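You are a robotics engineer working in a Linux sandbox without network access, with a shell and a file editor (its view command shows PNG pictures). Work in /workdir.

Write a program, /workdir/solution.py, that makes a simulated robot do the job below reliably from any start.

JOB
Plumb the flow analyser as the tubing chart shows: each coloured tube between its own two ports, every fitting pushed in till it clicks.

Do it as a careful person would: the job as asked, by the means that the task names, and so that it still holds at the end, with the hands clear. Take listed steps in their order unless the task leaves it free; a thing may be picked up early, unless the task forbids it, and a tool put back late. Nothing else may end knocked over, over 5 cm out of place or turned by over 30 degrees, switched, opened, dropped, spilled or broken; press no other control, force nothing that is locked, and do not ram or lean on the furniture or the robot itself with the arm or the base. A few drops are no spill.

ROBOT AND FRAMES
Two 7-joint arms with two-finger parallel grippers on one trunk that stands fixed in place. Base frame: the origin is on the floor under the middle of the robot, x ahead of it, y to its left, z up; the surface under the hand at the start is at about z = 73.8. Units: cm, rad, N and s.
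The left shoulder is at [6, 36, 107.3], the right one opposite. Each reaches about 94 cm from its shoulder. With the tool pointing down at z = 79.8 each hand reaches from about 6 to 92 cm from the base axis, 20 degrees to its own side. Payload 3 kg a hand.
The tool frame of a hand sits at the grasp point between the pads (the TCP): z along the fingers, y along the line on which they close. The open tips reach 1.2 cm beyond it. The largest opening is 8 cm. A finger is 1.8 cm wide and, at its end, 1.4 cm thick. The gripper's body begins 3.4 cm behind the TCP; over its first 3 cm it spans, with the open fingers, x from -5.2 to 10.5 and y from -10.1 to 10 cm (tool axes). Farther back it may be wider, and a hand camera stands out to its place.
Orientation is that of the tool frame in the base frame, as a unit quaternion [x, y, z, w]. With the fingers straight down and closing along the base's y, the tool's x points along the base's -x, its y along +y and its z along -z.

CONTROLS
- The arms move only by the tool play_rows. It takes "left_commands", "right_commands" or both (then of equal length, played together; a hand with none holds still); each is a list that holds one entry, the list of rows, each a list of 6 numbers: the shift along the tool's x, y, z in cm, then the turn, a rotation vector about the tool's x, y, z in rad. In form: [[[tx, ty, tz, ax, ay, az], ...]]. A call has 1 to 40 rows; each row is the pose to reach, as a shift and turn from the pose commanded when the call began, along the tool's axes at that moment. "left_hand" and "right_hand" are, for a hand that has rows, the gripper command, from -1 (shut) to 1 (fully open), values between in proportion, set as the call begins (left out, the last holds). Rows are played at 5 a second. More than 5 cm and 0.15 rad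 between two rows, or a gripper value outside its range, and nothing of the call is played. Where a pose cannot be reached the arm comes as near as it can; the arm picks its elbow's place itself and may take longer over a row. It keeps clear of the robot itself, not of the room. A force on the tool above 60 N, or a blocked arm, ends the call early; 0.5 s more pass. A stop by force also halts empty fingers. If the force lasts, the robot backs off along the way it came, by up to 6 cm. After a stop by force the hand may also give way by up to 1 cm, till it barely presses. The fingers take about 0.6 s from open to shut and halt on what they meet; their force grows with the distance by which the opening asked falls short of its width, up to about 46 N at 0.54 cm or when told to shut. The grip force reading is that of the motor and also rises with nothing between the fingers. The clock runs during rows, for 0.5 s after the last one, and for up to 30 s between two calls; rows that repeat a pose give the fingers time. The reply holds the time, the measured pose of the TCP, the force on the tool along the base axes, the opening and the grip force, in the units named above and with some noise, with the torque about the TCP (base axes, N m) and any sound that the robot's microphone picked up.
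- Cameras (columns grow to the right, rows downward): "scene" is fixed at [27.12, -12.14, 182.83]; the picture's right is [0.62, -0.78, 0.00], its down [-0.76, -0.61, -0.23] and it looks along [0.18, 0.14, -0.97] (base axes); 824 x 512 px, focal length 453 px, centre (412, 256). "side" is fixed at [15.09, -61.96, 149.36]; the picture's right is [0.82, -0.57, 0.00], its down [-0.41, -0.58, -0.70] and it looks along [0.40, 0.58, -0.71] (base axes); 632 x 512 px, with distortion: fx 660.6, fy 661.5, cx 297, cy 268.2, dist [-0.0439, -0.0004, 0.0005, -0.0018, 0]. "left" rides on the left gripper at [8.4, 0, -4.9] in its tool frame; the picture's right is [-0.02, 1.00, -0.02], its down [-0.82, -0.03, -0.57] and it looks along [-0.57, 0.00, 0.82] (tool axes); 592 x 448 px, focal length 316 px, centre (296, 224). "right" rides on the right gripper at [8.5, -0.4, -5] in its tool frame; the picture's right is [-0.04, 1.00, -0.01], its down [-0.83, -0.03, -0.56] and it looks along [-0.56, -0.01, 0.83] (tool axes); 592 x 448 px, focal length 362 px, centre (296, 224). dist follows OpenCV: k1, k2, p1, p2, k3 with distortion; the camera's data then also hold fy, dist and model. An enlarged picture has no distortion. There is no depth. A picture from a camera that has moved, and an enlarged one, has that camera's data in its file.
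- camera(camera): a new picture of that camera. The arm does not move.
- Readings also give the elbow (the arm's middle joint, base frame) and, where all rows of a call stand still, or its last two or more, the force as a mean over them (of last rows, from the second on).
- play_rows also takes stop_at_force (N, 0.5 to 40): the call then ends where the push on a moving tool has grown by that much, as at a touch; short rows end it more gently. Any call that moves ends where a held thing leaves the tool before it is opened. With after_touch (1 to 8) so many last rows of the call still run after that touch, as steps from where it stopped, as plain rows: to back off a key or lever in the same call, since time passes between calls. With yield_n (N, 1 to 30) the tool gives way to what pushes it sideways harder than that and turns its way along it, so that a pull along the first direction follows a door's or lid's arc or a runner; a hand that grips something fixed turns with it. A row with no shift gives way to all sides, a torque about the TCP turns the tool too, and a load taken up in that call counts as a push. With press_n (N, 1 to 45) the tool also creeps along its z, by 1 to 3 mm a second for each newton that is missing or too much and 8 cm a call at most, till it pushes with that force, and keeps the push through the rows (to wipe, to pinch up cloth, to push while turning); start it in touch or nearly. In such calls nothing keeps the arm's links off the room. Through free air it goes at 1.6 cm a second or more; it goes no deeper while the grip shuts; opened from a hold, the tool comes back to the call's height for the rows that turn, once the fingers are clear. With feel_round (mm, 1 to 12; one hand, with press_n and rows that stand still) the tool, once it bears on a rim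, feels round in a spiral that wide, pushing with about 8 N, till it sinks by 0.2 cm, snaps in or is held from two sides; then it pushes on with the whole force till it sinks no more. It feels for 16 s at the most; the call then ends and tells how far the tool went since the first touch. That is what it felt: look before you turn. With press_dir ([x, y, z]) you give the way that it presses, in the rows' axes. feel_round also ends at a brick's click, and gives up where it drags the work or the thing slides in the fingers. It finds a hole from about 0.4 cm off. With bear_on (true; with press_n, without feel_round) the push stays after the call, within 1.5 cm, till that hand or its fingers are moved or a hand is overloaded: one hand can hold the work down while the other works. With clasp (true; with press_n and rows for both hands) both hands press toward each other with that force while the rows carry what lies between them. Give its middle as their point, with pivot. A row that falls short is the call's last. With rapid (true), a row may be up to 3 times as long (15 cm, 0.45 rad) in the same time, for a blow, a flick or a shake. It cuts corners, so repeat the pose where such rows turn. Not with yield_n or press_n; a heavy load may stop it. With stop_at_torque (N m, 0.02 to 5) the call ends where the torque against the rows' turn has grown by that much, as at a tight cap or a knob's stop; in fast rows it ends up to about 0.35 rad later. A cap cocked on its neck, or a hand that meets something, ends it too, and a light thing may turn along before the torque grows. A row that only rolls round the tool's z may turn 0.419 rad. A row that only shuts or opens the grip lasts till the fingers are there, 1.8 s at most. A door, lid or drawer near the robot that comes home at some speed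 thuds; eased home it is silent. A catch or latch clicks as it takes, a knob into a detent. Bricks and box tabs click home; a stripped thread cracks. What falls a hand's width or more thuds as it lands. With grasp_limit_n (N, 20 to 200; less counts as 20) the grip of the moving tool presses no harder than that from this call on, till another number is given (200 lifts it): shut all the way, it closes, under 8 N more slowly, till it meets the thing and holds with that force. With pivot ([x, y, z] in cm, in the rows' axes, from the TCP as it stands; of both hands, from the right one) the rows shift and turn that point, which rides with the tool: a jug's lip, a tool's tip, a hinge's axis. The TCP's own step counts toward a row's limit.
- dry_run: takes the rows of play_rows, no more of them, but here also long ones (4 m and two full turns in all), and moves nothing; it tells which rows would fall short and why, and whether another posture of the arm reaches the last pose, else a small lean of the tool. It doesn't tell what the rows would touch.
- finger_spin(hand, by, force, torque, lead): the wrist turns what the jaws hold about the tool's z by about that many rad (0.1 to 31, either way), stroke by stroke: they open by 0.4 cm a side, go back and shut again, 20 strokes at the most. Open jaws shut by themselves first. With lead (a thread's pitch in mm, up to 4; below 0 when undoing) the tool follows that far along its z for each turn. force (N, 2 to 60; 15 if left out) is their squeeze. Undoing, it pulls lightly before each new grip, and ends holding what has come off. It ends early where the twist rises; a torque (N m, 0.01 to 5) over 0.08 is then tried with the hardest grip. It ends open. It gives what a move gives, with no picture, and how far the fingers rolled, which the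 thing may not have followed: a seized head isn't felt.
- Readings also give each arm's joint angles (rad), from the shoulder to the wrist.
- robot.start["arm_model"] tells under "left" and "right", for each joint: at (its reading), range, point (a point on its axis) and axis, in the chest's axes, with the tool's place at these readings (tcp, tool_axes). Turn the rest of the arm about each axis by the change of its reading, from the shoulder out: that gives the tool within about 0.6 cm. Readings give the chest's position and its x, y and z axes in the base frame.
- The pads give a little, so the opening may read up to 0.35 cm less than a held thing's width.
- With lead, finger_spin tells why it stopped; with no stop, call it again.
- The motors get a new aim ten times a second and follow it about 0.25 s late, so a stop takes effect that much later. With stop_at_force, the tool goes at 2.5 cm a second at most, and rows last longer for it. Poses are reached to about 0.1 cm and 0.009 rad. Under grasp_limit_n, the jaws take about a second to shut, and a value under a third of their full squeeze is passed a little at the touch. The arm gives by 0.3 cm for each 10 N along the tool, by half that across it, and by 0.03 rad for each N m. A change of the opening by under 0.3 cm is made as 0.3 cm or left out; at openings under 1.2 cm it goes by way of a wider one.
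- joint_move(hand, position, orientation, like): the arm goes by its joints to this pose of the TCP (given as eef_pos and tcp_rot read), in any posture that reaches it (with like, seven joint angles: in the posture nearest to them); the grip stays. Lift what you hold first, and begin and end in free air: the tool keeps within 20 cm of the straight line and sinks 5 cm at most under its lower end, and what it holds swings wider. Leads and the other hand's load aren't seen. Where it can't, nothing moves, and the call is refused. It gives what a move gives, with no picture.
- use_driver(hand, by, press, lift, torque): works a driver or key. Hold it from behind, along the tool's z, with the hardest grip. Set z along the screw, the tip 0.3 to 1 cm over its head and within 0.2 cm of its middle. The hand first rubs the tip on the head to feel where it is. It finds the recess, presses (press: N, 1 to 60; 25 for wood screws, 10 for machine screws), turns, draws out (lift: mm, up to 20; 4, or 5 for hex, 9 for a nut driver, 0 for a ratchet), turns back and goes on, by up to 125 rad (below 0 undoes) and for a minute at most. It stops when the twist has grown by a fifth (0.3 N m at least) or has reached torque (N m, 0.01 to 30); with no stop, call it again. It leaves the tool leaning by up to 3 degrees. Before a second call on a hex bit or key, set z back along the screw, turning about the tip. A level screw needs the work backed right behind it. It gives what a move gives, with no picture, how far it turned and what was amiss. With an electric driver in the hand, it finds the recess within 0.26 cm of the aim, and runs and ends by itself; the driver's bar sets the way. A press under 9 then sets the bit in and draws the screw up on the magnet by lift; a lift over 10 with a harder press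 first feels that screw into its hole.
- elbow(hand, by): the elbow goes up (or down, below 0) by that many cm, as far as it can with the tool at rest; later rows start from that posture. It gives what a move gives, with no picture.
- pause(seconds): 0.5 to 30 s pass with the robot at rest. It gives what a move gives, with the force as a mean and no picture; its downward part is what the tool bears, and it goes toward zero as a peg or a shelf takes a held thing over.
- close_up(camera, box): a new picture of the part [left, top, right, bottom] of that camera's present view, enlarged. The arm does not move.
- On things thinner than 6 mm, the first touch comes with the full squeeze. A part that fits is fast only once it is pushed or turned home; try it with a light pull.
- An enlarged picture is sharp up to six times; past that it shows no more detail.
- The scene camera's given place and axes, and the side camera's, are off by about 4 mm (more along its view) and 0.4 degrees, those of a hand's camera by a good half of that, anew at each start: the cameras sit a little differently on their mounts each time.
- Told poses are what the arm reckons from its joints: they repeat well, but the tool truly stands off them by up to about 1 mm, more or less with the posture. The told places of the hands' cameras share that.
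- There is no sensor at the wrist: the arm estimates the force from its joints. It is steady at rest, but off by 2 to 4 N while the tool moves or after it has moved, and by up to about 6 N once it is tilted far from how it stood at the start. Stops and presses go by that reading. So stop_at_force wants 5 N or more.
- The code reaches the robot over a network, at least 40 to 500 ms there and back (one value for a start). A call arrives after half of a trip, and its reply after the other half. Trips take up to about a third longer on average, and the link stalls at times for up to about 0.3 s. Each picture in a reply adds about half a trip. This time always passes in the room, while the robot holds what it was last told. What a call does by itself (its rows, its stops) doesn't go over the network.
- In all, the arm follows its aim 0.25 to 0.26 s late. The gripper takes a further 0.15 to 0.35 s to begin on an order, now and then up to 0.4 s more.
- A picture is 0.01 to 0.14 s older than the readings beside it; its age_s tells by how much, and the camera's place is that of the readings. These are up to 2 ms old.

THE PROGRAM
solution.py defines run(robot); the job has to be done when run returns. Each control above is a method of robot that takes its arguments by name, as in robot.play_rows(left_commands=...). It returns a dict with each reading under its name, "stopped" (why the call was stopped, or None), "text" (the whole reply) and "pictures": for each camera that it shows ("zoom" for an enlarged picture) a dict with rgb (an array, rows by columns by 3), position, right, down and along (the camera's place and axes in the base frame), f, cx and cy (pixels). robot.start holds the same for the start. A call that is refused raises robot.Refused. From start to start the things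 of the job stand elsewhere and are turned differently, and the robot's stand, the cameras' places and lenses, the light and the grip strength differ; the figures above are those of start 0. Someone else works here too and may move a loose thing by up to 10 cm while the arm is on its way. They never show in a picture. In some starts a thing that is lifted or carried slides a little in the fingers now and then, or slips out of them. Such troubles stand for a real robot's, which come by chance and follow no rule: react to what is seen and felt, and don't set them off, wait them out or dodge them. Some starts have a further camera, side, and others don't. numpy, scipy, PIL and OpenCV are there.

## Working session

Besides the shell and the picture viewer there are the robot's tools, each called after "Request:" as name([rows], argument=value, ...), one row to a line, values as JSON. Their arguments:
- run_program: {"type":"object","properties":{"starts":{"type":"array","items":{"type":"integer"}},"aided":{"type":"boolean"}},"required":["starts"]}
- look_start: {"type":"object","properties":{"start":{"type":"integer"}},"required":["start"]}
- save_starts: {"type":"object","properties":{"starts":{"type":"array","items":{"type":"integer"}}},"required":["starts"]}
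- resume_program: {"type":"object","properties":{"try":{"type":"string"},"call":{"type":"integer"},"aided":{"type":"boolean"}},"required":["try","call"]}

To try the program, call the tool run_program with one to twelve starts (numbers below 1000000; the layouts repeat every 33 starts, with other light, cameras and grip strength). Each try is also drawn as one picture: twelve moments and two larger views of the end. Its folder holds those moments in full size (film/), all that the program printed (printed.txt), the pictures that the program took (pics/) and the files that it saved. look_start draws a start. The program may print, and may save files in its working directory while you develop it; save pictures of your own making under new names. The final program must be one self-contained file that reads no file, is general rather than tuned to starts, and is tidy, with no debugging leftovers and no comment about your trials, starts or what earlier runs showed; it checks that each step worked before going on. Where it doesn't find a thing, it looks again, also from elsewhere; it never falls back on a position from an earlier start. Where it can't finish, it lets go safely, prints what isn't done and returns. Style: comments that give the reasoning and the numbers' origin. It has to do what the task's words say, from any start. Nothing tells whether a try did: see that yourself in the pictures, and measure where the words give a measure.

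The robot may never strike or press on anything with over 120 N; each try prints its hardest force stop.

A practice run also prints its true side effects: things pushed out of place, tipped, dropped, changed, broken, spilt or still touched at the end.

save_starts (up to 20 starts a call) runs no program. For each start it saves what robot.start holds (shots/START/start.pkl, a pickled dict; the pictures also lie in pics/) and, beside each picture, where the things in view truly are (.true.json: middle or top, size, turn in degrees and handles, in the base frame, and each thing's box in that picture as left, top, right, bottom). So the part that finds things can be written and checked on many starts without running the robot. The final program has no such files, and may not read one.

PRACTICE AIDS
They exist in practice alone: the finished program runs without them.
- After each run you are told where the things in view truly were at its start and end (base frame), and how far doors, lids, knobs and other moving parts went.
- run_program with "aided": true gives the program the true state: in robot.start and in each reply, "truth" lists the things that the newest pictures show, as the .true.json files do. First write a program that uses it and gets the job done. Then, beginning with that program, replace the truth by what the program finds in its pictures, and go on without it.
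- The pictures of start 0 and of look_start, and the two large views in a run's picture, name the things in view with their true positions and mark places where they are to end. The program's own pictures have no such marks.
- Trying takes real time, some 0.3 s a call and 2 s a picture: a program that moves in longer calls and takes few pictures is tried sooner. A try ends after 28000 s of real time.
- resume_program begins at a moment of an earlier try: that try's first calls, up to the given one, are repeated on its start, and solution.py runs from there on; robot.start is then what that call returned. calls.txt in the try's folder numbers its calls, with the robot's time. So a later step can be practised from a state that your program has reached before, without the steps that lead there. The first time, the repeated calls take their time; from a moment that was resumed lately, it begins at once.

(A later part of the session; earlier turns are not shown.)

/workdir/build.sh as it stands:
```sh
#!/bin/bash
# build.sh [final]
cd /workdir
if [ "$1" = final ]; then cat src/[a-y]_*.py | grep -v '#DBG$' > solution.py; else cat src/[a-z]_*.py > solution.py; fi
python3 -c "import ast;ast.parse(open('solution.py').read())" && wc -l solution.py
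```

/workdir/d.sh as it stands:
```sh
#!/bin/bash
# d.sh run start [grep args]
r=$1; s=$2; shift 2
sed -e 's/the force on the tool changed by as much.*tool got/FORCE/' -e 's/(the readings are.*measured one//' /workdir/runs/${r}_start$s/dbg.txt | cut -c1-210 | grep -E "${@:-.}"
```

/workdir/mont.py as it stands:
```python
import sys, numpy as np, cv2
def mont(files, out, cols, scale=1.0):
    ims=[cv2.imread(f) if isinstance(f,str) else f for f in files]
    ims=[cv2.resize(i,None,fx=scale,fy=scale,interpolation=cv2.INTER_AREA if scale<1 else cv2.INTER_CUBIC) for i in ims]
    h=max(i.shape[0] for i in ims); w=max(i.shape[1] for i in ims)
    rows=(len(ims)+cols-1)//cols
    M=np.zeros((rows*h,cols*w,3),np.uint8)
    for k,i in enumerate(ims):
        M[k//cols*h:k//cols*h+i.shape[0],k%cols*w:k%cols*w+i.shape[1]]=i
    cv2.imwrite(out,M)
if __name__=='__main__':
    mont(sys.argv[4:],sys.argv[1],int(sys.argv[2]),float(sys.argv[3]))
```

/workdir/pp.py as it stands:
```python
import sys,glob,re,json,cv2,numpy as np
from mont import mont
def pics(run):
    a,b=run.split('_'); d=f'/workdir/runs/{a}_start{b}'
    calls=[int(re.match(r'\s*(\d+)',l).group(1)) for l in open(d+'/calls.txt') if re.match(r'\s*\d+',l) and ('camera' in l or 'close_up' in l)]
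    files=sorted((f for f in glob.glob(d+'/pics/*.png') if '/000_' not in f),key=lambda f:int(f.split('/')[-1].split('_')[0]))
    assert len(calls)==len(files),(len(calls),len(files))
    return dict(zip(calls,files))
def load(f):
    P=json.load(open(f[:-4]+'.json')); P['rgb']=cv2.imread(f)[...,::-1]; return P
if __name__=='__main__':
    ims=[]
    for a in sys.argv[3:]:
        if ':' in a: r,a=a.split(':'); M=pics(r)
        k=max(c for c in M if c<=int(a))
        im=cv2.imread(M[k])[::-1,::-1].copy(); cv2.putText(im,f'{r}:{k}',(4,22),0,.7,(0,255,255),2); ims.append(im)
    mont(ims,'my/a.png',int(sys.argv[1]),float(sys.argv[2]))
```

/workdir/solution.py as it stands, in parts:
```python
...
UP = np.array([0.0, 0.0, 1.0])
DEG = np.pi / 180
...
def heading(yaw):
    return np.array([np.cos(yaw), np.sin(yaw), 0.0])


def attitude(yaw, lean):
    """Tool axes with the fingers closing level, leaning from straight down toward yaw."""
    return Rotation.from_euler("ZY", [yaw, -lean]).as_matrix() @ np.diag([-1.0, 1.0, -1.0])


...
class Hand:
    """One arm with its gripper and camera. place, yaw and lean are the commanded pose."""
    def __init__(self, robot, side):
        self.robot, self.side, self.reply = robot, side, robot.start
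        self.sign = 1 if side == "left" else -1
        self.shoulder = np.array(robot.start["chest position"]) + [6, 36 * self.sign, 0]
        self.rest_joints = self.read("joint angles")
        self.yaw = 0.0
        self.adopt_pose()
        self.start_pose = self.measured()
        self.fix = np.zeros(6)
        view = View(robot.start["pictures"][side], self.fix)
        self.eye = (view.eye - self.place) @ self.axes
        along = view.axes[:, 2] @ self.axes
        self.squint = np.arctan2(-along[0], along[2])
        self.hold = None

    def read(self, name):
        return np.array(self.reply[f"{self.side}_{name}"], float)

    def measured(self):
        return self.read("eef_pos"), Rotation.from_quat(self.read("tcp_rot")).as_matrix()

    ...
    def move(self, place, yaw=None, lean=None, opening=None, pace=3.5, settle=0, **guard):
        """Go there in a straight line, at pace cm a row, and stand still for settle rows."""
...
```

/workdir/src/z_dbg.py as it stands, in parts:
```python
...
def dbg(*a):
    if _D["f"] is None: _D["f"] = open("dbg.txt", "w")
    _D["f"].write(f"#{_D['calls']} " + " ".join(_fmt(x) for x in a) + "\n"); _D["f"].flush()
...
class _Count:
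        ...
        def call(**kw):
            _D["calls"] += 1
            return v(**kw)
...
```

Request:
run_program(starts=[0,1,3,12,15], aided=true)

```text
start 0: the program ran to its end; ended at 847 s after 469 calls; force stops 0; side effects: none; picture: runs/013_start0/film.png
truly, at the start (base frame, cm): red analyser tube middle [44.0, 8.5, 74.1]; red tube fitting middle [52.4, 16.0, 74.5], turned -70.0 degrees; red tube fitting middle [55.2, 8.1, 74.5], turned -70.0 degrees; blue analyser tube middle [50.4, -16.1, 74.1]; blue tube fitting middle [61.5, -14.1, 74.5], turned -102.0 degrees; blue tube fitting middle [59.8, -22.3, 74.5], turned -102.0 degrees; yellow analyser tube middle [51.3, 36.9, 74.1]; yellow tube fitting middle [61.7, 41.0, 74.5], turned -91.0 degrees; yellow tube fitting middle [61.7, 32.6, 74.5], turned -91.0 degrees; green analyser tube middle [39.1, -21.6, 74.1]; green tube fitting middle [49.7, -18.0, 74.6], turned -93.0 degrees; green tube fitting middle [49.3, -26.4, 74.5], turned -93.0 degrees; purple analyser tube middle [46.0, -6.3, 74.1]; purple tube fitting middle [56.5, -2.1, 74.5], turned -90.0 degrees; purple tube fitting middle [56.4, -10.5, 74.5], turned -90.0 degrees
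truly, at the end (base frame, cm): red analyser tube middle [58.0, 18.1, 76.0]; red tube fitting middle [65.4, 30.6, 78.5], turned -86.0 degrees; red tube fitting middle [66.7, 6.2, 78.5], turned -88.0 degrees; blue analyser tube middle [56.4, 17.8, 76.1]; blue tube fitting middle [65.7, 25.6, 78.5], turned -87.0 degrees; blue tube fitting middle [66.5, 10.9, 78.5], turned -87.0 degrees; yellow analyser tube middle [57.3, 10.8, 76.0]; yellow tube fitting middle [66.0, 20.5, 78.5], turned -86.0 degrees; yellow tube fitting middle [67.0, 1.6, 78.5], turned -87.0 degrees; green analyser tube middle [57.4, -9.3, 76.1]; green tube fitting middle [67.2, -3.7, 78.4], turned -88.0 degrees; green tube fitting middle [67.8, -13.7, 78.5], turned -87.0 degrees; purple analyser tube middle [58.5, -25.5, 76.0]; purple tube fitting middle [68.1, -19.1, 78.5], turned -87.0 degrees; purple tube fitting middle [68.6, -30.4, 78.4], turned -87.0 degrees; amber link tube middle [54.0, 80.2, 76.6], turned -87.0 degrees
All ten fittings are home.

start 1: the program ran to its end; ended at 932 s after 493 calls; force stops 1, the hardest at 60 N; side effects: none; picture: runs/013_start1/film.png
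truly, at the start (base frame, cm): red analyser tube middle [59.3, 20.2, 73.7]; red tube fitting middle [70.6, 20.2, 74.1], turned -112.0 degrees; red tube fitting middle [67.4, 12.4, 74.1], turned -112.0 degrees; blue analyser tube middle [59.9, -9.4, 73.8]; blue tube fitting middle [69.7, -3.2, 74.1], turned -74.0 degrees; blue tube fitting middle [70.6, -11.6, 74.1], turned -82.0 degrees; yellow analyser tube middle [50.1, 15.2, 73.7]; yellow tube fitting middle [59.8, 21.0, 74.1], turned -81.0 degrees; yellow tube fitting middle [61.1, 12.7, 74.1], turned -81.0 degrees; green analyser tube middle [52.1, -24.2, 73.6]; green tube fitting middle [62.8, -20.6, 74.1], turned -93.0 degrees; green tube fitting middle [62.3, -29.0, 74.1], turned -93.0 degrees; purple analyser tube middle [62.0, -6.6, 73.7]; purple tube fitting middle [70.5, 0.8, 74.1], turned -74.0 degrees; purple tube fitting middle [73.3, -7.2, 74.1], turned -71.0 degrees
truly, at the end (base frame, cm): red analyser tube middle [67.1, 15.1, 75.6]; red tube fitting middle [74.0, 28.0, 78.0], turned -85.0 degrees; red tube fitting middle [76.1, 3.7, 78.0], turned -86.0 degrees; blue analyser tube middle [65.4, 14.7, 75.6]; blue tube fitting middle [74.5, 23.0, 78.0], turned -85.0 degrees; blue tube fitting middle [75.7, 8.4, 78.1], turned -85.0 degrees; yellow analyser tube middle [66.5, 7.7, 75.6]; yellow tube fitting middle [74.9, 17.9, 78.0], turned -84.0 degrees; yellow tube fitting middle [76.6, -1.0, 78.0], turned -86.0 degrees; green analyser tube middle [67.5, -12.0, 75.7]; green tube fitting middle [77.0, -6.2, 78.1], turned -85.0 degrees; green tube fitting middle [77.9, -16.1, 78.0], turned -85.0 degrees; purple analyser tube middle [68.9, -28.1, 75.7]; purple tube fitting middle [78.4, -21.6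, 78.0], turned -85.0 degrees; purple tube fitting middle [79.3, -32.8, 78.0], turned -85.0 degrees
All ten fittings are home.

start 3: the program ran to its end; ended at 1280 s after 689 calls; force stops 1, the hardest at 60 N; side effects: none; picture: runs/013_start3/film.png
truly, at the start (base frame, cm): red analyser tube middle [51.1, 29.6, 73.8]; red tube fitting middle [62.0, 27.0, 74.2], turned -124.0 degrees; red tube fitting middle [57.3, 20.2, 74.1], turned -125.0 degrees; blue analyser tube middle [45.1, -9.4, 73.7]; blue tube fitting middle [51.4, -0.1, 74.1], turned -56.0 degrees; blue tube fitting middle [56.1, -7.0, 74.1], turned -56.0 degrees; yellow analyser tube middle [54.2, 36.0, 73.8]; yellow tube fitting middle [63.0, 42.8, 74.1], turned -75.0 degrees; yellow tube fitting middle [65.6, 34.7, 74.1], turned -75.0 degrees; green analyser tube middle [52.9, -25.1, 73.7]; green tube fitting middle [60.7, -16.9, 74.1], turned -66.0 degrees; green tube fitting middle [64.1, -24.6, 74.1], turned -66.0 degrees; purple analyser tube middle [54.1, 11.2, 73.7]; purple tube fitting middle [65.4, 11.4, 74.1], turned -111.0 degrees; purple tube fitting middle [62.5, 3.6, 74.1], turned -111.0 degrees
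truly, at the end (base frame, cm): red analyser tube middle [61.6, 29.1, 75.6]; red tube fitting middle [69.1, 41.6, 78.1], turned -87.0 degrees; red tube fitting middle [70.2, 17.2, 78.1], turned -88.0 degrees; blue analyser tube middle [59.9, 28.8, 75.7]; blue tube fitting middle [69.3, 36.5, 78.1], turned -87.0 degrees; blue tube fitting middle [70.0, 21.9, 78.1], turned -87.0 degrees; yellow analyser tube middle [60.8, 21.1, 75.7]; yellow tube fitting middle [69.5, 31.3, 78.1], turned -87.0 degrees; yellow tube fitting middle [70.4, 12.4, 78.1], turned -87.0 degrees; green analyser tube middle [61.0, 0.9, 75.7]; green tube fitting middle [70.7, 7.1, 78.1], turned -87.0 degrees; green tube fitting middle [71.1, -2.7, 78.1], turned -87.0 degrees; purple analyser tube middle [61.7, -14.2, 75.7]; purple tube fitting middle [71.4, -8.2, 78.2], turned -87.0 degrees; purple tube fitting middle [71.9, -19.5, 78.1], turned -87.0 degrees
purple tube: the fingers didn't close on the tube alone
purple tube: the fingers didn't close on the tube alone
green tube: the left arm stopped short
green tube: no loose fitting is seen of: green
green tube: no loose fitting is seen of: green
green tube: no loose fitting is seen of: green
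green tube: no loose fitting is seen of: green
green tube: no loose fitting is seen of: green
green tube: no loose fitting is seen of: green
green tube: no loose fitting is seen of: green
Not done: the green tube.

start 12: the program ran to its end; ended at 1023 s after 493 calls; force stops 0; side effects: none; picture: runs/013_start12/film.png
truly, at the start (base frame, cm): red analyser tube middle [54.2, -3.3, 75.0]; red tube fitting middle [63.9, 2.6, 75.5], turned -81.0 degrees; red tube fitting middle [65.2, -5.7, 75.5], turned -81.0 degrees; blue analyser tube middle [47.3, -31.3, 75.3]; blue tube fitting middle [58.0, -29.9, 75.5], turned -100.0 degrees; blue tube fitting middle [56.6, -38.2, 75.5], turned -100.0 degrees; yellow analyser tube middle [49.0, 20.9, 75.0]; yellow tube fitting middle [60.1, 22.8, 75.5], turned -102.0 degrees; yellow tube fitting middle [58.3, 14.6, 75.5], turned -102.0 degrees; green analyser tube middle [38.9, -34.5, 75.0]; green tube fitting middle [49.5, -38.3, 75.5], turned -131.0 degrees; green tube fitting middle [44.0, -44.6, 75.5], turned -131.0 degrees; purple analyser tube middle [52.5, -21.5, 75.0]; purple tube fitting middle [63.2, -17.9, 75.5], turned -93.0 degrees; purple tube fitting middle [62.7, -26.3, 75.5], turned -93.0 degrees
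truly, at the end (base frame, cm): red analyser tube middle [65.4, 10.9, 79.2]; red tube fitting middle [69.4, 16.4, 79.5], turned -96.0 degrees; red tube fitting middle [56.7, -1.1, 75.8], turned -45.0 degrees; blue analyser tube middle [58.8, 5.7, 76.9]; blue tube fitting middle [68.9, 11.2, 79.5], turned -94.0 degrees; blue tube fitting middle [67.6, -3.2, 79.5], turned -96.0 degrees; yellow analyser tube middle [58.4, -2.3, 77.0]; yellow tube fitting middle [68.4, 6.0, 79.5], turned -94.0 degrees; yellow tube fitting middle [66.7, -12.8, 79.5], turned -96.0 degrees; green analyser tube middle [55.7, -22.3, 77.1]; green tube fitting middle [66.2, -18.2, 79.6], turned -95.0 degrees; green tube fitting middle [65.3, -27.8, 79.5], turned -95.0 degrees; purple analyser tube middle [54.3, -37.9, 77.1]; purple tube fitting middle [64.8, -33.4, 79.5], turned -95.0 degrees; purple tube fitting middle [63.7, -44.6, 79.5], turned -95.0 degrees; amber link tube middle [66.0, 67.7, 77.4], turned -100.0 degrees
red tube: there is no room to take the fitting or its tube
red tube: there is no room to take the fitting or its tube
red tube: there is no room to take the fitting or its tube
red tube: there is no room to take the fitting or its tube
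red tube: there is no room to take the fitting or its tube
red tube: there is no room to take the fitting or its tube
red tube: there is no room to take the fitting or its tube
red tube: there is no room to take the fitting or its tube
Not done: the red tube.

start 15: the program ran to its end; ended at 1958 s after 861 calls; force stops 0; side effects: none; picture: runs/013_start15/film.png
truly, at the start (base frame, cm): red analyser tube middle [57.5, 2.8, 74.8]; red tube fitting middle [64.8, 11.5, 75.2], turned -62.0 degrees; red tube fitting middle [68.7, 4.1, 75.2], turned -62.0 degrees; blue analyser tube middle [65.1, -22.7, 74.8]; blue tube fitting middle [74.3, -16.2, 75.2], turned -76.0 degrees; blue tube fitting middle [76.3, -24.3, 75.2], turned -76.0 degrees; yellow analyser tube middle [59.8, 25.7, 74.8]; yellow tube fitting middle [71.1, 26.0, 75.2], turned -111.0 degrees; yellow tube fitting middle [68.2, 18.1, 75.2], turned -111.0 degrees; green analyser tube middle [68.1, -45.0, 74.8]; green tube fitting middle [78.4, -40.4, 75.2], turned -88.0 degrees; green tube fitting middle [78.7, -48.8, 75.2], turned -88.0 degrees; purple analyser tube middle [62.0, -8.6, 74.8]; purple tube fitting middle [70.0, -0.7, 75.2], turned -67.0 degrees; purple tube fitting middle [73.3, -8.4, 75.2], turned -67.0 degrees
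truly, at the end (base frame, cm): red analyser tube middle [70.0, 11.3, 77.1]; red tube fitting middle [77.6, 24.0, 79.2], turned -87.0 degrees; red tube fitting middle [78.8, -0.4, 79.2], turned -88.0 degrees; blue analyser tube middle [59.0, 19.7, 76.1]; blue tube fitting middle [45.5, 19.1, 68.5], turned -171.0 degrees; blue tube fitting middle [77.6, 18.9, 79.2], turned 92.0 degrees; yellow analyser tube middle [69.4, 4.0, 76.8]; yellow tube fitting middle [78.1, 13.8, 79.2], turned -87.0 degrees; yellow tube fitting middle [79.1, -5.1, 79.2], turned -87.0 degrees; green analyser tube middle [69.6, -15.6, 76.8]; green tube fitting middle [79.3, -10.4, 79.2], turned -87.0 degrees; green tube fitting middle [79.9, -20.3, 79.2], turned -87.0 degrees; purple analyser tube middle [70.5, -32.0, 76.8]; purple tube fitting middle [80.1, -25.8, 79.2], turned -87.0 degrees; purple tube fitting middle [80.7, -37.0, 79.2], turned -87.0 degrees
blue tube: the fitting has slid too far in the fingers
blue tube: the fitting has slid too far in the fingers
blue tube: the fitting has slid too far in the fingers
blue tube: the right arm stopped short
blue tube: no loose fitting is seen of: blue
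blue tube: no loose fitting is seen of: blue
blue tube: no loose fitting is seen of: blue
blue tube: no loose fitting is seen of: blue
Not done: the blue tube.
```

```bash
cd /workdir
for s in 0 1 3 12 15; do echo "=== $s"; ./d.sh 013 $s 'MOVE|TROUBLE|blocked|drag|tube|unw|MISSED|ENTERED' | cut -c1-190 | awk '{k=$2$3$4$5; c[k]++; if(c[k]<=2) print}'; done
```

```text
=== 0
#119 unwind left [2.05 -0.67 -2.00 1.93 -0.61 1.25 0.38]
#121 unwound [-0.00 -0.32 -0.10 2.40 -0.04 1.06 -0.08] None
#240 blocked 10 0 0.57 True
#240 drag 5 5 12
#243 MOVE left stopped in row 1 (left hand): FORCE [] [48.13 14.38 75.03] [48.24 14.50 74.73] [0.80 0.20 1.60] 2.05
#244 tube 0.20 [-0.11 -0.12 0.15]
#287 unwind left [2.25 0.39 -2.05 2.21 0.39 1.40 0.05]
#289 unwound [0.17 -0.31 0.15 2.39 0.06 1.07 0.29] None
=== 1
#80 blocked 10 0 0.70 True
#80 drag 5 5 12
#83 MOVE right stopped in row 1 (right hand): the force on the tool passed its limit at 60 N  [] [62.45 -25.30 74.56] [62.44 -25.29 74.39] [0.10 -2.00 0.20] 1.98
#84 tube 0.26 [0.01 0.00 0.02]
#88 MOVE right stopped in row 3 (right hand): FORCE [] [62.16 -20.08 76.01] [62.15 -20.08 74.94] [-0.50 0.80 2.10] 0.26
#206 push ENTERED -1.06:6 -0.94:10 -0.90:12 -0.84:20 -0.69:20 -0.65:27 -0.58:30 -0.58:30 -0.57:31 -0.56:32 -0.56:32 -0.56:32 -0.55:30 -0.55:30 -0.55:30 -0.55:32 -0.55:32 -0.55:31 -0.54:30 | 
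=== 3
#82 push ENTERED -0.70:6 -0.62:10 -0.57:12 -0.52:18 -0.40:23 -0.36:25 -0.32:29 -0.31:30 -0.30:31 -0.30:31 -0.29:29 -0.29:29 -0.29:30 -0.28:30 -0.28:30 -0.28:32 -0.28:30 -0.27:29 | [0.27 -0.0
#105 unwind left [-2.16 -0.64 2.08 2.15 1.15 0.55 -0.82]
#107 unwound [-0.04 -0.32 -0.08 2.39 -0.03 1.07 -0.10] None
#187 blocked 10 0 0.69 True
#187 drag 6 6 12
#190 MOVE right stopped in row 1 (right hand): FORCE [] [55.87 -11.95 74.63] [55.88 -11.91 74.32] [-1.20 -2.70 1.50] 2.01
#191 tube 0.10 [-0.02 0.04 0.17]
#191 TROUBLE purple the fingers didnt close on the tube alone
#199 blocked 10 1 0.69 True
#199 drag 6 6 12
#202 MOVE right stopped in row 1 (right hand): FORCE [] [55.90 -11.77 74.66] [55.89 -11.83 74.32] [-0.50 -1.10 -0.60] 1.97
#203 tube 0.10 [0.01 0.06 0.19]
#203 TROUBLE purple the fingers didnt close on the tube alone
#211 blocked 10 2 0.69 True
#215 tube 0.14 [0.05 0.07 0.16]
#342 push ENTERED -0.93:4 -0.85:7 -0.74:12 -0.69:16 -0.67:20 -0.54:23 -0.53:25 -0.45:29 -0.45:30 -0.44:31 -0.44:28 -0.44:28 -0.44:27 -0.43:32 -0.42:32 -0.42:33 -0.41:34 -0.41:34 -0.39:30 | [
#360 MOVE left stopped in row 1 (left hand): the force on the tool passed its limit at 60 N  [] [68.15 7.00 78.81] [69.69 7.40 79.15] [-2.70 0.20 0.60] 0.95
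#360 TROUBLE green the left arm stopped short
#382 TROUBLE green no loose fitting is seen of: green
#399 TROUBLE green no loose fitting is seen of: green
#577 MOVE left stopped in row 2 (left hand): FORCE [] [51.02 -0.48 74.86] [50.86 -0.49 74.94] [0.10 -0.40 -0.40] 2.58
#611 push ENTERED -0.87:5 -0.80:7 -0.72:10 -0.69:14 -0.54:17 -0.53:22 -0.46:28 -0.45:28 -0.45:26 -0.41:32 -0.41:32 -0.41:31 -0.41:32 -0.42:31 -0.42:29 -0.42:29 -0.42:30 -0.42:30 -0.42:31 -0.
=== 12
#318 unwind right [-1.50 0.65 1.98 2.22 -0.47 1.40 0.83]
#320 unwound [0.01 -0.33 0.29 2.38 0.10 1.07 0.24] None
#358 blocked 10 0 0.77 False
#365 blocked 10 0 0.75 False
#372 blocked 10 1 0.77 False
#372 drag 11 5 9
#375 MOVE left stopped in row 1 (left hand): FORCE [] [58.83 1.67 76.31] [58.77 1.80 75.89] [2.40 -0.10 2.40] 2.04
#376 tube 0.31 [-0.02 -0.07 0.22]
#425 blocked 10 0 0.80 False
#425 drag 35 5 12
#425 TROUBLE red there is no room to take the fitting or its tube
#431 blocked 10 1 0.80 False
#431 drag 35 5 12
#431 TROUBLE red there is no room to take the fitting or its tube
#437 blocked 10 2 0.80 False
#443 blocked 10 3 0.80 False
#449 blocked 10 4 0.80 False
#455 blocked 10 5 0.80 False
#461 blocked 10 6 0.80 False
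#467 blocked 10 7 0.80 False
=== 15
#117 blocked 10 0 0.85 False
#279 blocked 10 0 0.83 False
#290 blocked 10 1 0.85 False
#290 drag 5 5 9
#295 tube 0.23 [0.03 -0.01 0.05]
#425 TROUBLE blue the fitting has slid too far in the fingers
#428 MOVE left stopped in row 3 (left hand): FORCE [] [61.97 18.13 76.92] [62.08 18.10 76.21] [0.30 0.60 0.10] 1.36
#451 TROUBLE blue the fitting has slid too far in the fingers
#454 MOVE left stopped in row 3 (left hand): FORCE [] [60.27 21.63 76.66] [60.24 21.62 76.21] [-0.50 0.10 -0.70] 1.53
#526 blocked 10 0 0.78 True
#526 drag 6 6 12
#530 tube 0.29 [-0.10 -0.08 0.10]
#537 MOVE left None [heard: thud] [60.62 10.51 107.14] [60.79 10.40 107.08] [-0.60 0.20 -1.60] 7.97
#542 blocked 10 0 0.73 True
#542 drag 5 5 12
#547 tube 0.29 [-0.04 0.09 0.11]
#578 blocked 10 0 0.71 True
#578 drag 5 5 12
#582 tube 0.23 [-0.27 0.02 0.10]
#589 MOVE left None [heard: thud] [60.63 10.24 107.03] [60.79 10.40 107.08] [-1.20 -1.00 0.00] 8.00
#603 unwind right [2.28 -0.70 -2.05 1.39 -0.58 1.65 0.17]
#605 unwound [-0.03 -0.31 -0.12 2.39 -0.05 1.06 -0.12] None
#612 blocked 10 0 0.70 True
#616 tube 0.26 [-0.15 -0.02 0.12]
#647 blocked 10 1 0.72 True
#651 tube 0.25 [-0.09 -0.10 0.12]
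#683 blocked 10 2 0.72 True
#687 tube 0.27 [-0.15 0.05 0.10]
#696 unwind left [2.06 0.24 -1.52 2.54 0.42 0.63 1.65]
#698 unwound [0.35 -0.28 0.14 2.36 0.04 1.06 0.46] None
#705 blocked 10 0 0.91 True
#706 TROUBLE blue the right arm stopped short
#715 blocked 10 1 0.91 True
#718 MOVE right stopped in row 1 (right hand): FORCE [] [53.77 14.90 75.99] [53.58 14.84 75.48] [-0.40 0.00 3.80] 1.99
#719 tube 0.23 [0.04 0.10 0.38]
#732 blocked 10 0 0.82 True
#732 drag 8 8 12
#737 tube 0.21 [-0.06 0.01 0.20]
#749 blocked 10 0 0.76 True
#753 tube 0.31 [-0.05 0.02 0.09]
#777 TROUBLE blue no loose fitting is seen of: blue
#796 TROUBLE blue no loose fitting is seen of: blue
```

```bash
cd /workdir && sed -i 's/cut -c1-210/cut -c1-330/' d.sh && ./d.sh 013 15 | awk '{n=substr($1,2)+0; if(n>=405&&n<=560) print}' | cut -c1-170; echo; ./d.sh 013 3 | grep -B3 -A1 ENTERED | grep -v -e '^--' -e grasp| sed -E 's/(ENTERED).*\|/\1 |/' | cut -c1-200;  ./d.sh 013 1 | grep -B2 -A1 ENTERED | sed -E 's/(ENTERED).*\|/\1 |/'
```

```text
#406 scan [(b,17,5,43),(b,3,-17,-29)]
#406 == blue 1 left t 841.20
#414 two m0.87 s1.044 p-22 r57 err [0.05 -0.01 0.02] y-0 truep-23
#417 grasp 1.48 short -0.09 crowded False [-1.50 -1.20 0.50] 39.40 [0.71 0.83 -0.07 1.68 -0.52 0.58 1.68]
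#419 spot [19.00 15.44 0.00]
#425 held m0.55 s1.042 p-24 r19 vs guess [0.08 -0.09 -0.34] y0.7 err [0.26 -0.09 -0.09] y-13 truep-21
#425 port 1 [-0.01 -0.01] 0.65
#425 TROUBLE blue the fitting has slid too far in the fingers
#428 MOVE left stopped in row 3 (left hand): FORCE [] [61.97 18.13 76.92] [62.08 18.10 76.21] [0.30 0.60 0.10] 1.36
#433 scan [(b,17,10,-22),(b,16,25,-9)]
#433 == blue 1 left t 923.30
#440 two m0.87 s1.050 p-23 r1 err [0.01 -0.10 0.02] y0 truep-24
#443 grasp 1.46 short -0.01 crowded False [-0.60 -1.20 -1.10] 39.00 [0.48 0.63 -0.20 2.22 -0.32 -0.04 0.64]
#445 spot [19.00 15.44 0.00]
#451 held m0.70 s1.050 p-35 r0 vs guess [-0.06 -0.06 -0.22] y0.5 err [-0.08 -0.08 -0.25] y0 truep-24
#451 port 1 [-0.00 -0.02] 0.65
#451 TROUBLE blue the fitting has slid too far in the fingers
#454 MOVE left stopped in row 3 (left hand): FORCE [] [60.27 21.63 76.66] [60.24 21.62 76.21] [-0.50 0.10 -0.70] 1.53
#459 scan [(b,18,13,-26),(b,18,29,-10)]
#459 == blue 1 left t 995.70
#466 two m0.87 s1.050 p-22 r1 err [0.02 -0.05 -0.01] y0 truep-22
#469 grasp 1.46 short -0.01 crowded False [0.10 -0.10 2.00] 39.00 [0.43 0.60 -0.20 2.32 -0.24 -0.10 0.50]
#471 spot [19.00 15.44 0.00]
#477 held m0.74 s1.049 p-26 r3 vs guess [0.04 -0.10 -0.16] y-0.3 err [0.04 -0.08 -0.13] y0 truep-21
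#477 port 1 [-0.02 -0.01] 0.64
#477 TROUBLE blue the fitting has slid too far in the fingers
#480 MOVE left stopped in row 3 (left hand): FORCE [] [62.17 16.21 76.74] [62.17 16.30 76.21] [-1.30 1.10 -0.70] 1.53
#485 scan [(b,20,12,-76),(b,17,24,52)]
#485 == blue 1 left t 1067.40
#492 two m0.85 s1.052 p-1 r1 err [0.08 -0.10 -0.06] y180 truep0
#495 grasp 1.45 short 0.02 crowded False [1.80 -0.90 2.50] 38.80 [0.12 0.73 0.38 2.08 0.16 0.14 -1.05]
#497 spot [18.17 17.44 0.00]
#503 held m0.91 s1.052 p1 r12 vs guess [0.01 -0.09 0.03] y0.0 err [0.20 -0.04 -0.10] y180 truep1
#503 port 1 [-0.02 -0.03] 0.66
#517 push ok -0.61:6 -0.48:10 -0.43:13 -0.33:20 -0.28:22 | [-0.10 -0.02 -0.01] [24.37 -0.79 1.10] 1.35
#523 scan [(b,18,15,-116)]
#523 == blue 3 left t 1146.20
#526 blocked 10 0 0.78 True
#526 drag 6 6 12
#530 tube 0.29 [-0.10 -0.08 0.10]
#537 MOVE left None [heard: thud] [60.62 10.51 107.14] [60.79 10.40 107.08] [-0.60 0.20 -1.60] 7.97
#539 scan [(b,30,15,-171)]
#539 == blue 3 left t 1187.50
#542 blocked 10 0 0.73 True
#542 drag 5 5 12
#547 tube 0.29 [-0.04 0.09 0.11]
#550 MOVE left stopped in row 9 (left hand): FORCE [] [44.87 14.47 83.75] [44.13 14.72 83.75] [6.10 1.50 -3.30] 0.29
#553 MOVE left stopped in row 5 (left hand): FORCE [] [44.86 14.41 89.02] [44.87 14.47 90.80] [4.70 -0.40 -0.10] 2.64

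#52 spot [16.50 16.58 0.00]
#58 held m0.88 s1.052 p0 r1 vs guess [0.09 -0.05 -0.01] y-0.2 err [0.14 -0.01 -0.04] y-0 truep-1
#58 port 0 [-0.07 0.05] 0.67
#82 push ENTERED | [0.27 -0.02 0.07] [29.04 -2.47 2.50]
#102 push ok -0.59:2 -0.56:4 -0.54:9 -0.53:16 -0.49:23 -0.45:26 -0.38:29 -0.33:37 -0.31:41 -0.30:47 -0.30:47 -0.29:46 | [-0.08 -0.04 0.19] [42.48 -0.85 -1.40] 1.02
#318 held m0.91 s1.033 p3 r59 vs guess [-0.02 0.03 0.06] y-0.6 err [-0.02 -0.01 0.02] y-1 truep0
#318 port 6 [0.00 0.07] 0.85
#342 push ENTERED | [0.39 -0.02 0.15] [29.56 -5.05 4.10]
#360 MOVE left stopped in row 1 (left hand): the force on the tool passed its limit at 60 N  [] [68.15 7.00 78.81] [69.69 7.40 79.15] [-2.70 0.20 0.60] 0.95
#580 spot [19.00 14.46 0.00]
#587 held m0.91 s1.043 p1 r1 vs guess [0.00 -0.14 0.03] y-0.3 err [0.08 -0.01 0.01] y0 truep0
#587 port 1 [-0.02 0.04] 0.84
#611 push ENTERED | [0.42 -0.02 0.08] [30.26 -2.71 3.10]
#627 push ok -0.57:4 -0.55:9 -0.54:12 -0.53:17 -0.49:23 -0.48:28 -0.42:31 -0.33:35 | [-0.04 -0.03 0.09] [37.22 0.51 1.50] 1.02
#183 held m0.88 s1.025 p2 r59 vs guess [-0.14 -0.02 0.08] y0.3 err [-0.15 0.10 0.16] y-0 truep0
#183 port 7 [-0.02 0.01] 0.83
#206 push ENTERED | [0.54 -0.00 0.19] [29.71 -1.09 6.80]
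#222 push ok -0.60:5 -0.58:10 -0.57:13 -0.54:18 -0.51:21 -0.47:26 -0.42:30 | [0.00 0.00 0.08] [31.72 0.09 0.90] 1.02
```

```bash
cd /workdir && python3 pp.py 4 0.7 013_12:425 358 013_15:117 279 425 435 451 526 542 013_0:240 013_1:80 013_3:187
```

```text
(no output)
```

View /workdir/my/a.png

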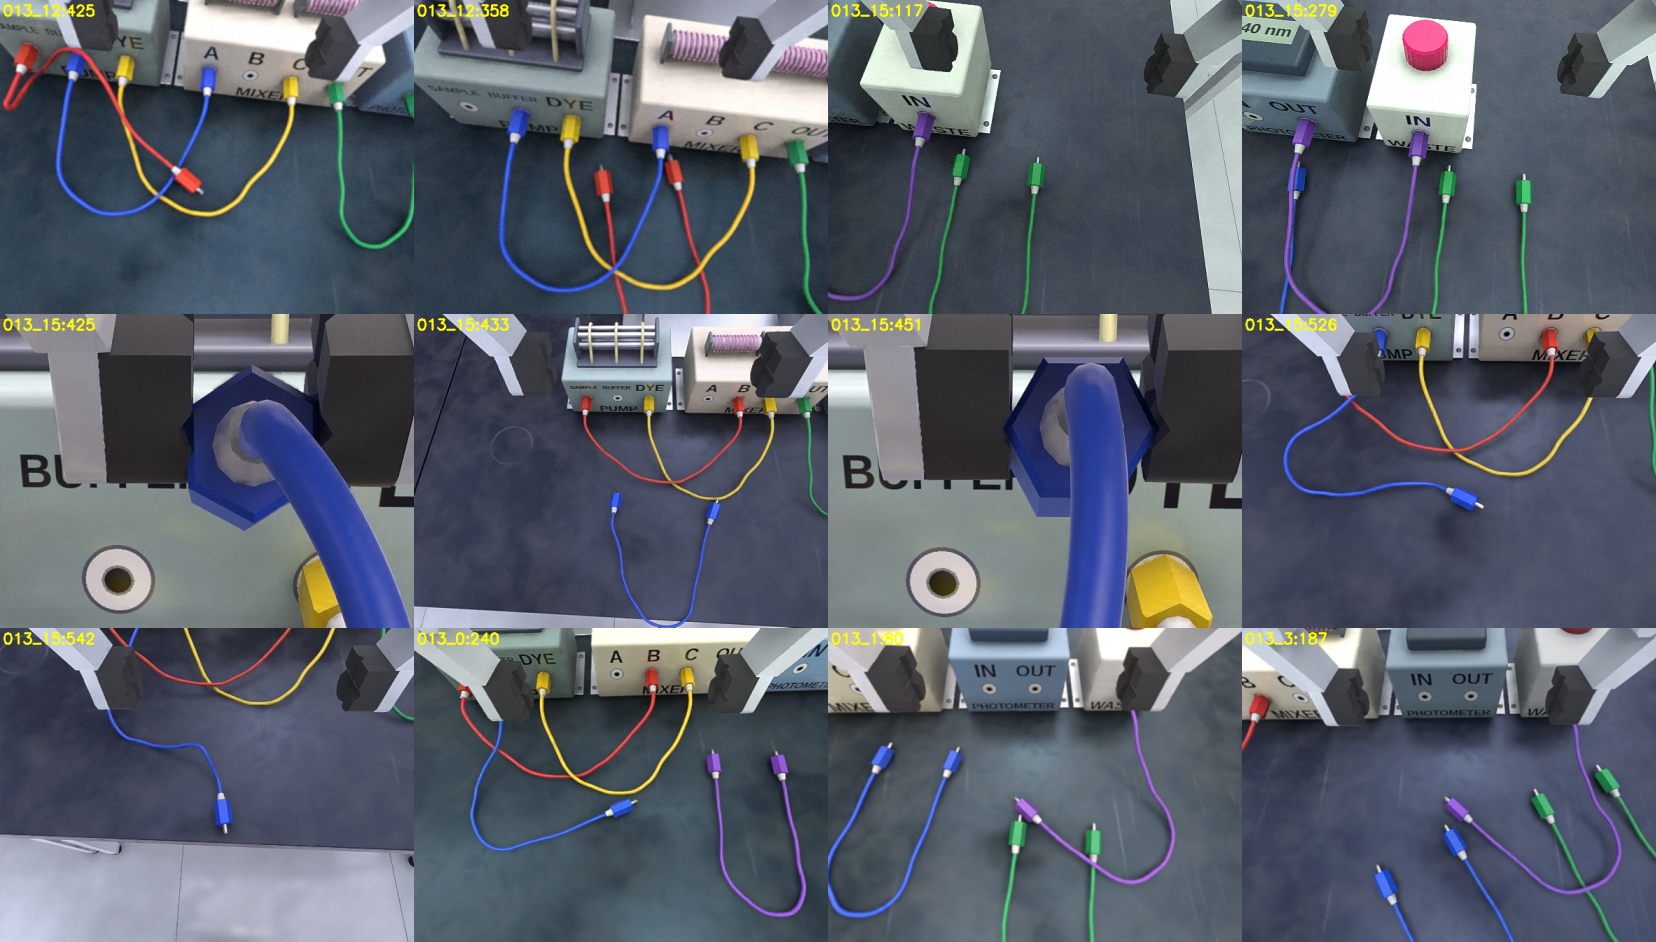

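```bash
cd /workdir && sed -n '57,62p' runs/013_start3/calls.txt; ./d.sh 013 3 panel | cut -c1-60; cat src/[a-c]_*.py | grep -v '#DBG$' | sed -e 's/^        view = View(robot.start\["pictures"\]\[side\], self.fix)/        return/' > base.py; cat base.py > solution.py; cat >> solution.py <<'E'

def run(robot):
    h=Hand(robot,'left'); Y=2.65*DEG; A=heading(Y); L=heading(Y+np.pi/2); AX=np.array([-A,L,UP])
    p0,y0,l0=h.place.copy(),h.yaw,h.lean
    stem=(2.3*A-0.85*UP)@attitude(y0,l0); S0=p0+attitude(y0,l0)@stem
    for ds,du,dy,dl in [(0,0,0,0),(-.1,0,0,0),(.1,0,0,0),(0,.1,0,0),(0,-.1,0,0),(0,0,2,0),(0,0,-2,0),(0,0,0,2),(0,0,0,-2),(-.1,.1,0,0),(0,0,0,0)]:
        y,l=y0+dy*DEG,l0+dl*DEG; p=S0+ds*L+du*UP-attitude(y,l)@stem
        h.move(p,y,l,pace=.5,settle=3); rest=h.read('force'); m0=h.read('moment'); log=[]; snap=False
        for k in range(16):
            off=h.read('eef_pos')-p
            h.move(h.place+.2*A-.8*(off-(off@A)*A))
            F=AX@(h.read('force')-rest); d=(h.read('eef_pos')-p)@A-1.5
            if F[0]>3: log.append(f"{d:.2f}:{F[0]:.0f}")
            snap='snap' in h.reply['text']
            if snap or F[0]>27: break
        rot=Rotation.from_matrix(h.measured()[1]@attitude(y,l).T).as_rotvec()/DEG
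        print((ds,du,dy,dl),snap,' '.join(log),'F',F[1:].round(1),'M',(h.read('moment')-m0).round(2),'rot',rot.round(1),end=' ')
        pull=0
        for k in range(16):
            off=h.read('eef_pos')-p
            if off@A<.3: break
            h.move(h.place-.3*A-.8*(off-(off@A)*A)); pull=max(pull,(h.read('force')-rest)@A)
        print('pull',round(pull),h.read('opening'))
        if h.read('opening')<1.2 or off@A>.3: break
E
```

```text
57 115.6 s pause
58 115.8 s close_up
59 119.7 s play_rows
60 121.7 s play_rows
61 122.6 s play_rows
62 123.5 s play_rows
#32 panel [71.67 11.11 73.37] 2.64 (red,blue,yellow,blue,red
```

Request:
resume_program(try="013_start3", call=60)

```text
start 3: the program ran to its end; ended at 293 s after 186 calls; force stops 0; side effects: fia red a is still touched; picture: runs/014_start3/film.png
truly, at the start (base frame, cm): red analyser tube middle [51.1, 29.6, 73.8]; red tube fitting middle [62.0, 27.0, 74.2], turned -124.0 degrees; red tube fitting middle [57.3, 20.2, 74.1], turned -125.0 degrees; blue analyser tube middle [45.1, -9.4, 73.7]; blue tube fitting middle [51.4, -0.1, 74.1], turned -56.0 degrees; blue tube fitting middle [56.1, -7.0, 74.1], turned -56.0 degrees; yellow analyser tube middle [54.2, 36.0, 73.8]; yellow tube fitting middle [63.0, 42.8, 74.1], turned -75.0 degrees; yellow tube fitting middle [65.6, 34.7, 74.1], turned -75.0 degrees; green analyser tube middle [52.9, -25.1, 73.7]; green tube fitting middle [60.7, -16.9, 74.1], turned -66.0 degrees; green tube fitting middle [64.1, -24.6, 74.1], turned -66.0 degrees; purple analyser tube middle [54.1, 11.2, 73.7]; purple tube fitting middle [65.4, 11.4, 74.1], turned -111.0 degrees; purple tube fitting middle [62.5, 3.6, 74.1], turned -111.0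 degrees
truly, at the end (base frame, cm): red analyser tube middle [54.2, 39.5, 74.7]; red tube fitting middle [67.5, 41.5, 78.2], turned -87.0 degrees; red tube fitting middle [55.8, 26.6, 74.1], turned -149.0 degrees; blue analyser tube middle [45.1, -9.4, 73.7]; blue tube fitting middle [51.4, -0.1, 74.1], turned -56.0 degrees; blue tube fitting middle [56.1, -7.0, 74.1], turned -56.0 degrees; yellow analyser tube middle [56.2, 29.7, 73.7]; yellow tube fitting middle [61.1, 40.0, 74.1], turned -45.0 degrees; yellow tube fitting middle [65.7, 34.6, 74.1], turned -39.0 degrees; green analyser tube middle [52.9, -25.1, 73.7]; green tube fitting middle [60.7, -16.9, 74.1], turned -66.0 degrees; green tube fitting middle [64.1, -24.6, 74.1], turned -66.0 degrees; purple analyser tube middle [54.1, 11.2, 73.7]; purple tube fitting middle [65.4, 11.4, 74.1], turned -111.0 degrees; purple tube fitting middle [62.5, 3.6, 74.1], turned -111.0 degrees; tubing chart middle [96.9, 8.8, 88.6], turned -85.0 degrees
(0, 0, 0, 0) False -0.66:5 -0.56:9 -0.51:16 -0.45:21 -0.32:21 -0.27:28 F [-6.6  7.2] M [ 0.09  0.09 -0.16] rot [-0.2  0.6 -0.3] pull 1 1.53
(-0.1, 0, 0, 0) False -0.65:5 -0.58:10 -0.52:13 -0.49:18 -0.35:21 -0.30:27 -0.25:32 F [0.7 6.5] M [ 0.03  0.13 -0.01] rot [0.  0.7 0.4] pull 3 1.53
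(0.1, 0, 0, 0) False -0.69:3 -0.64:8 -0.57:12 -0.49:15 -0.49:22 -0.28:22 -0.24:29 F [-12.   5.] M [-0.37  0.14 -0.4 ] rot [-0.6  0.7 -0.8] pull 0 1.53
(0, 0.1, 0, 0) False -0.64:4 -0.55:8 -0.51:13 -0.46:19 -0.32:20 -0.28:26 -0.23:30 F [-4.9 -3.5] M [-0.23  0.34 -0.02] rot [-0.2  1.3 -0.4] pull 7 1.53
(0, -0.1, 0, 0) False -0.71:7 -0.71:14 -0.71:21 -0.70:27 -0.70:33 F [-2.8  6. ] M [ 0.04  0.13 -0.02] rot [-0.1  0.8 -0. ] pull 1 1.53
(0, 0, 2, 0) False -0.69:8 -0.69:15 -0.69:23 -0.68:29 F [-3.3  8.2] M [-0.16  0.09 -0.18] rot [-0.1  0.6 -0.2] pull 2 1.53
(0, 0, -2, 0) False -0.72:9 -0.71:17 -0.71:20 -0.71:27 -0.71:34 F [-1.4  7. ] M [-0.1   0.21 -0.14] rot [-0.1  0.8  0.4] pull 1 1.53
(0, 0, 0, 2) False -0.71:4 -0.71:10 -0.70:16 -0.70:22 -0.69:29 F [0.4 3. ] M [-0.13  0.21 -0.08] rot [-0.   1.   0.4] pull 0 1.5
(0, 0, 0, -2) False -0.65:7 -0.59:12 -0.59:17 -0.59:25 -0.60:31 F [-1.5 13.8] M [-0.12  0.21 -0.07] rot [-0.1  0.6  0.2] pull 2 1.5
(-0.1, 0.1, 0, 0) False -0.59:6 -0.50:11 -0.44:15 -0.42:20 -0.28:21 -0.24:25 -0.17:31 F [0.6 9.9] M [0.01 0.18 0.08] rot [0.1 0.6 0.5] pull 2 1.5
(0, 0, 0, 0) False -0.70:4 -0.63:6 -0.54:9 -0.43:14 -0.43:20 -0.25:22 -0.23:26 -0.15:32 F [-7.8  9.4] M [-0.17 -0.05 -0.19] rot [-0.2  0.6 -0.3] pull 1 1.5
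```

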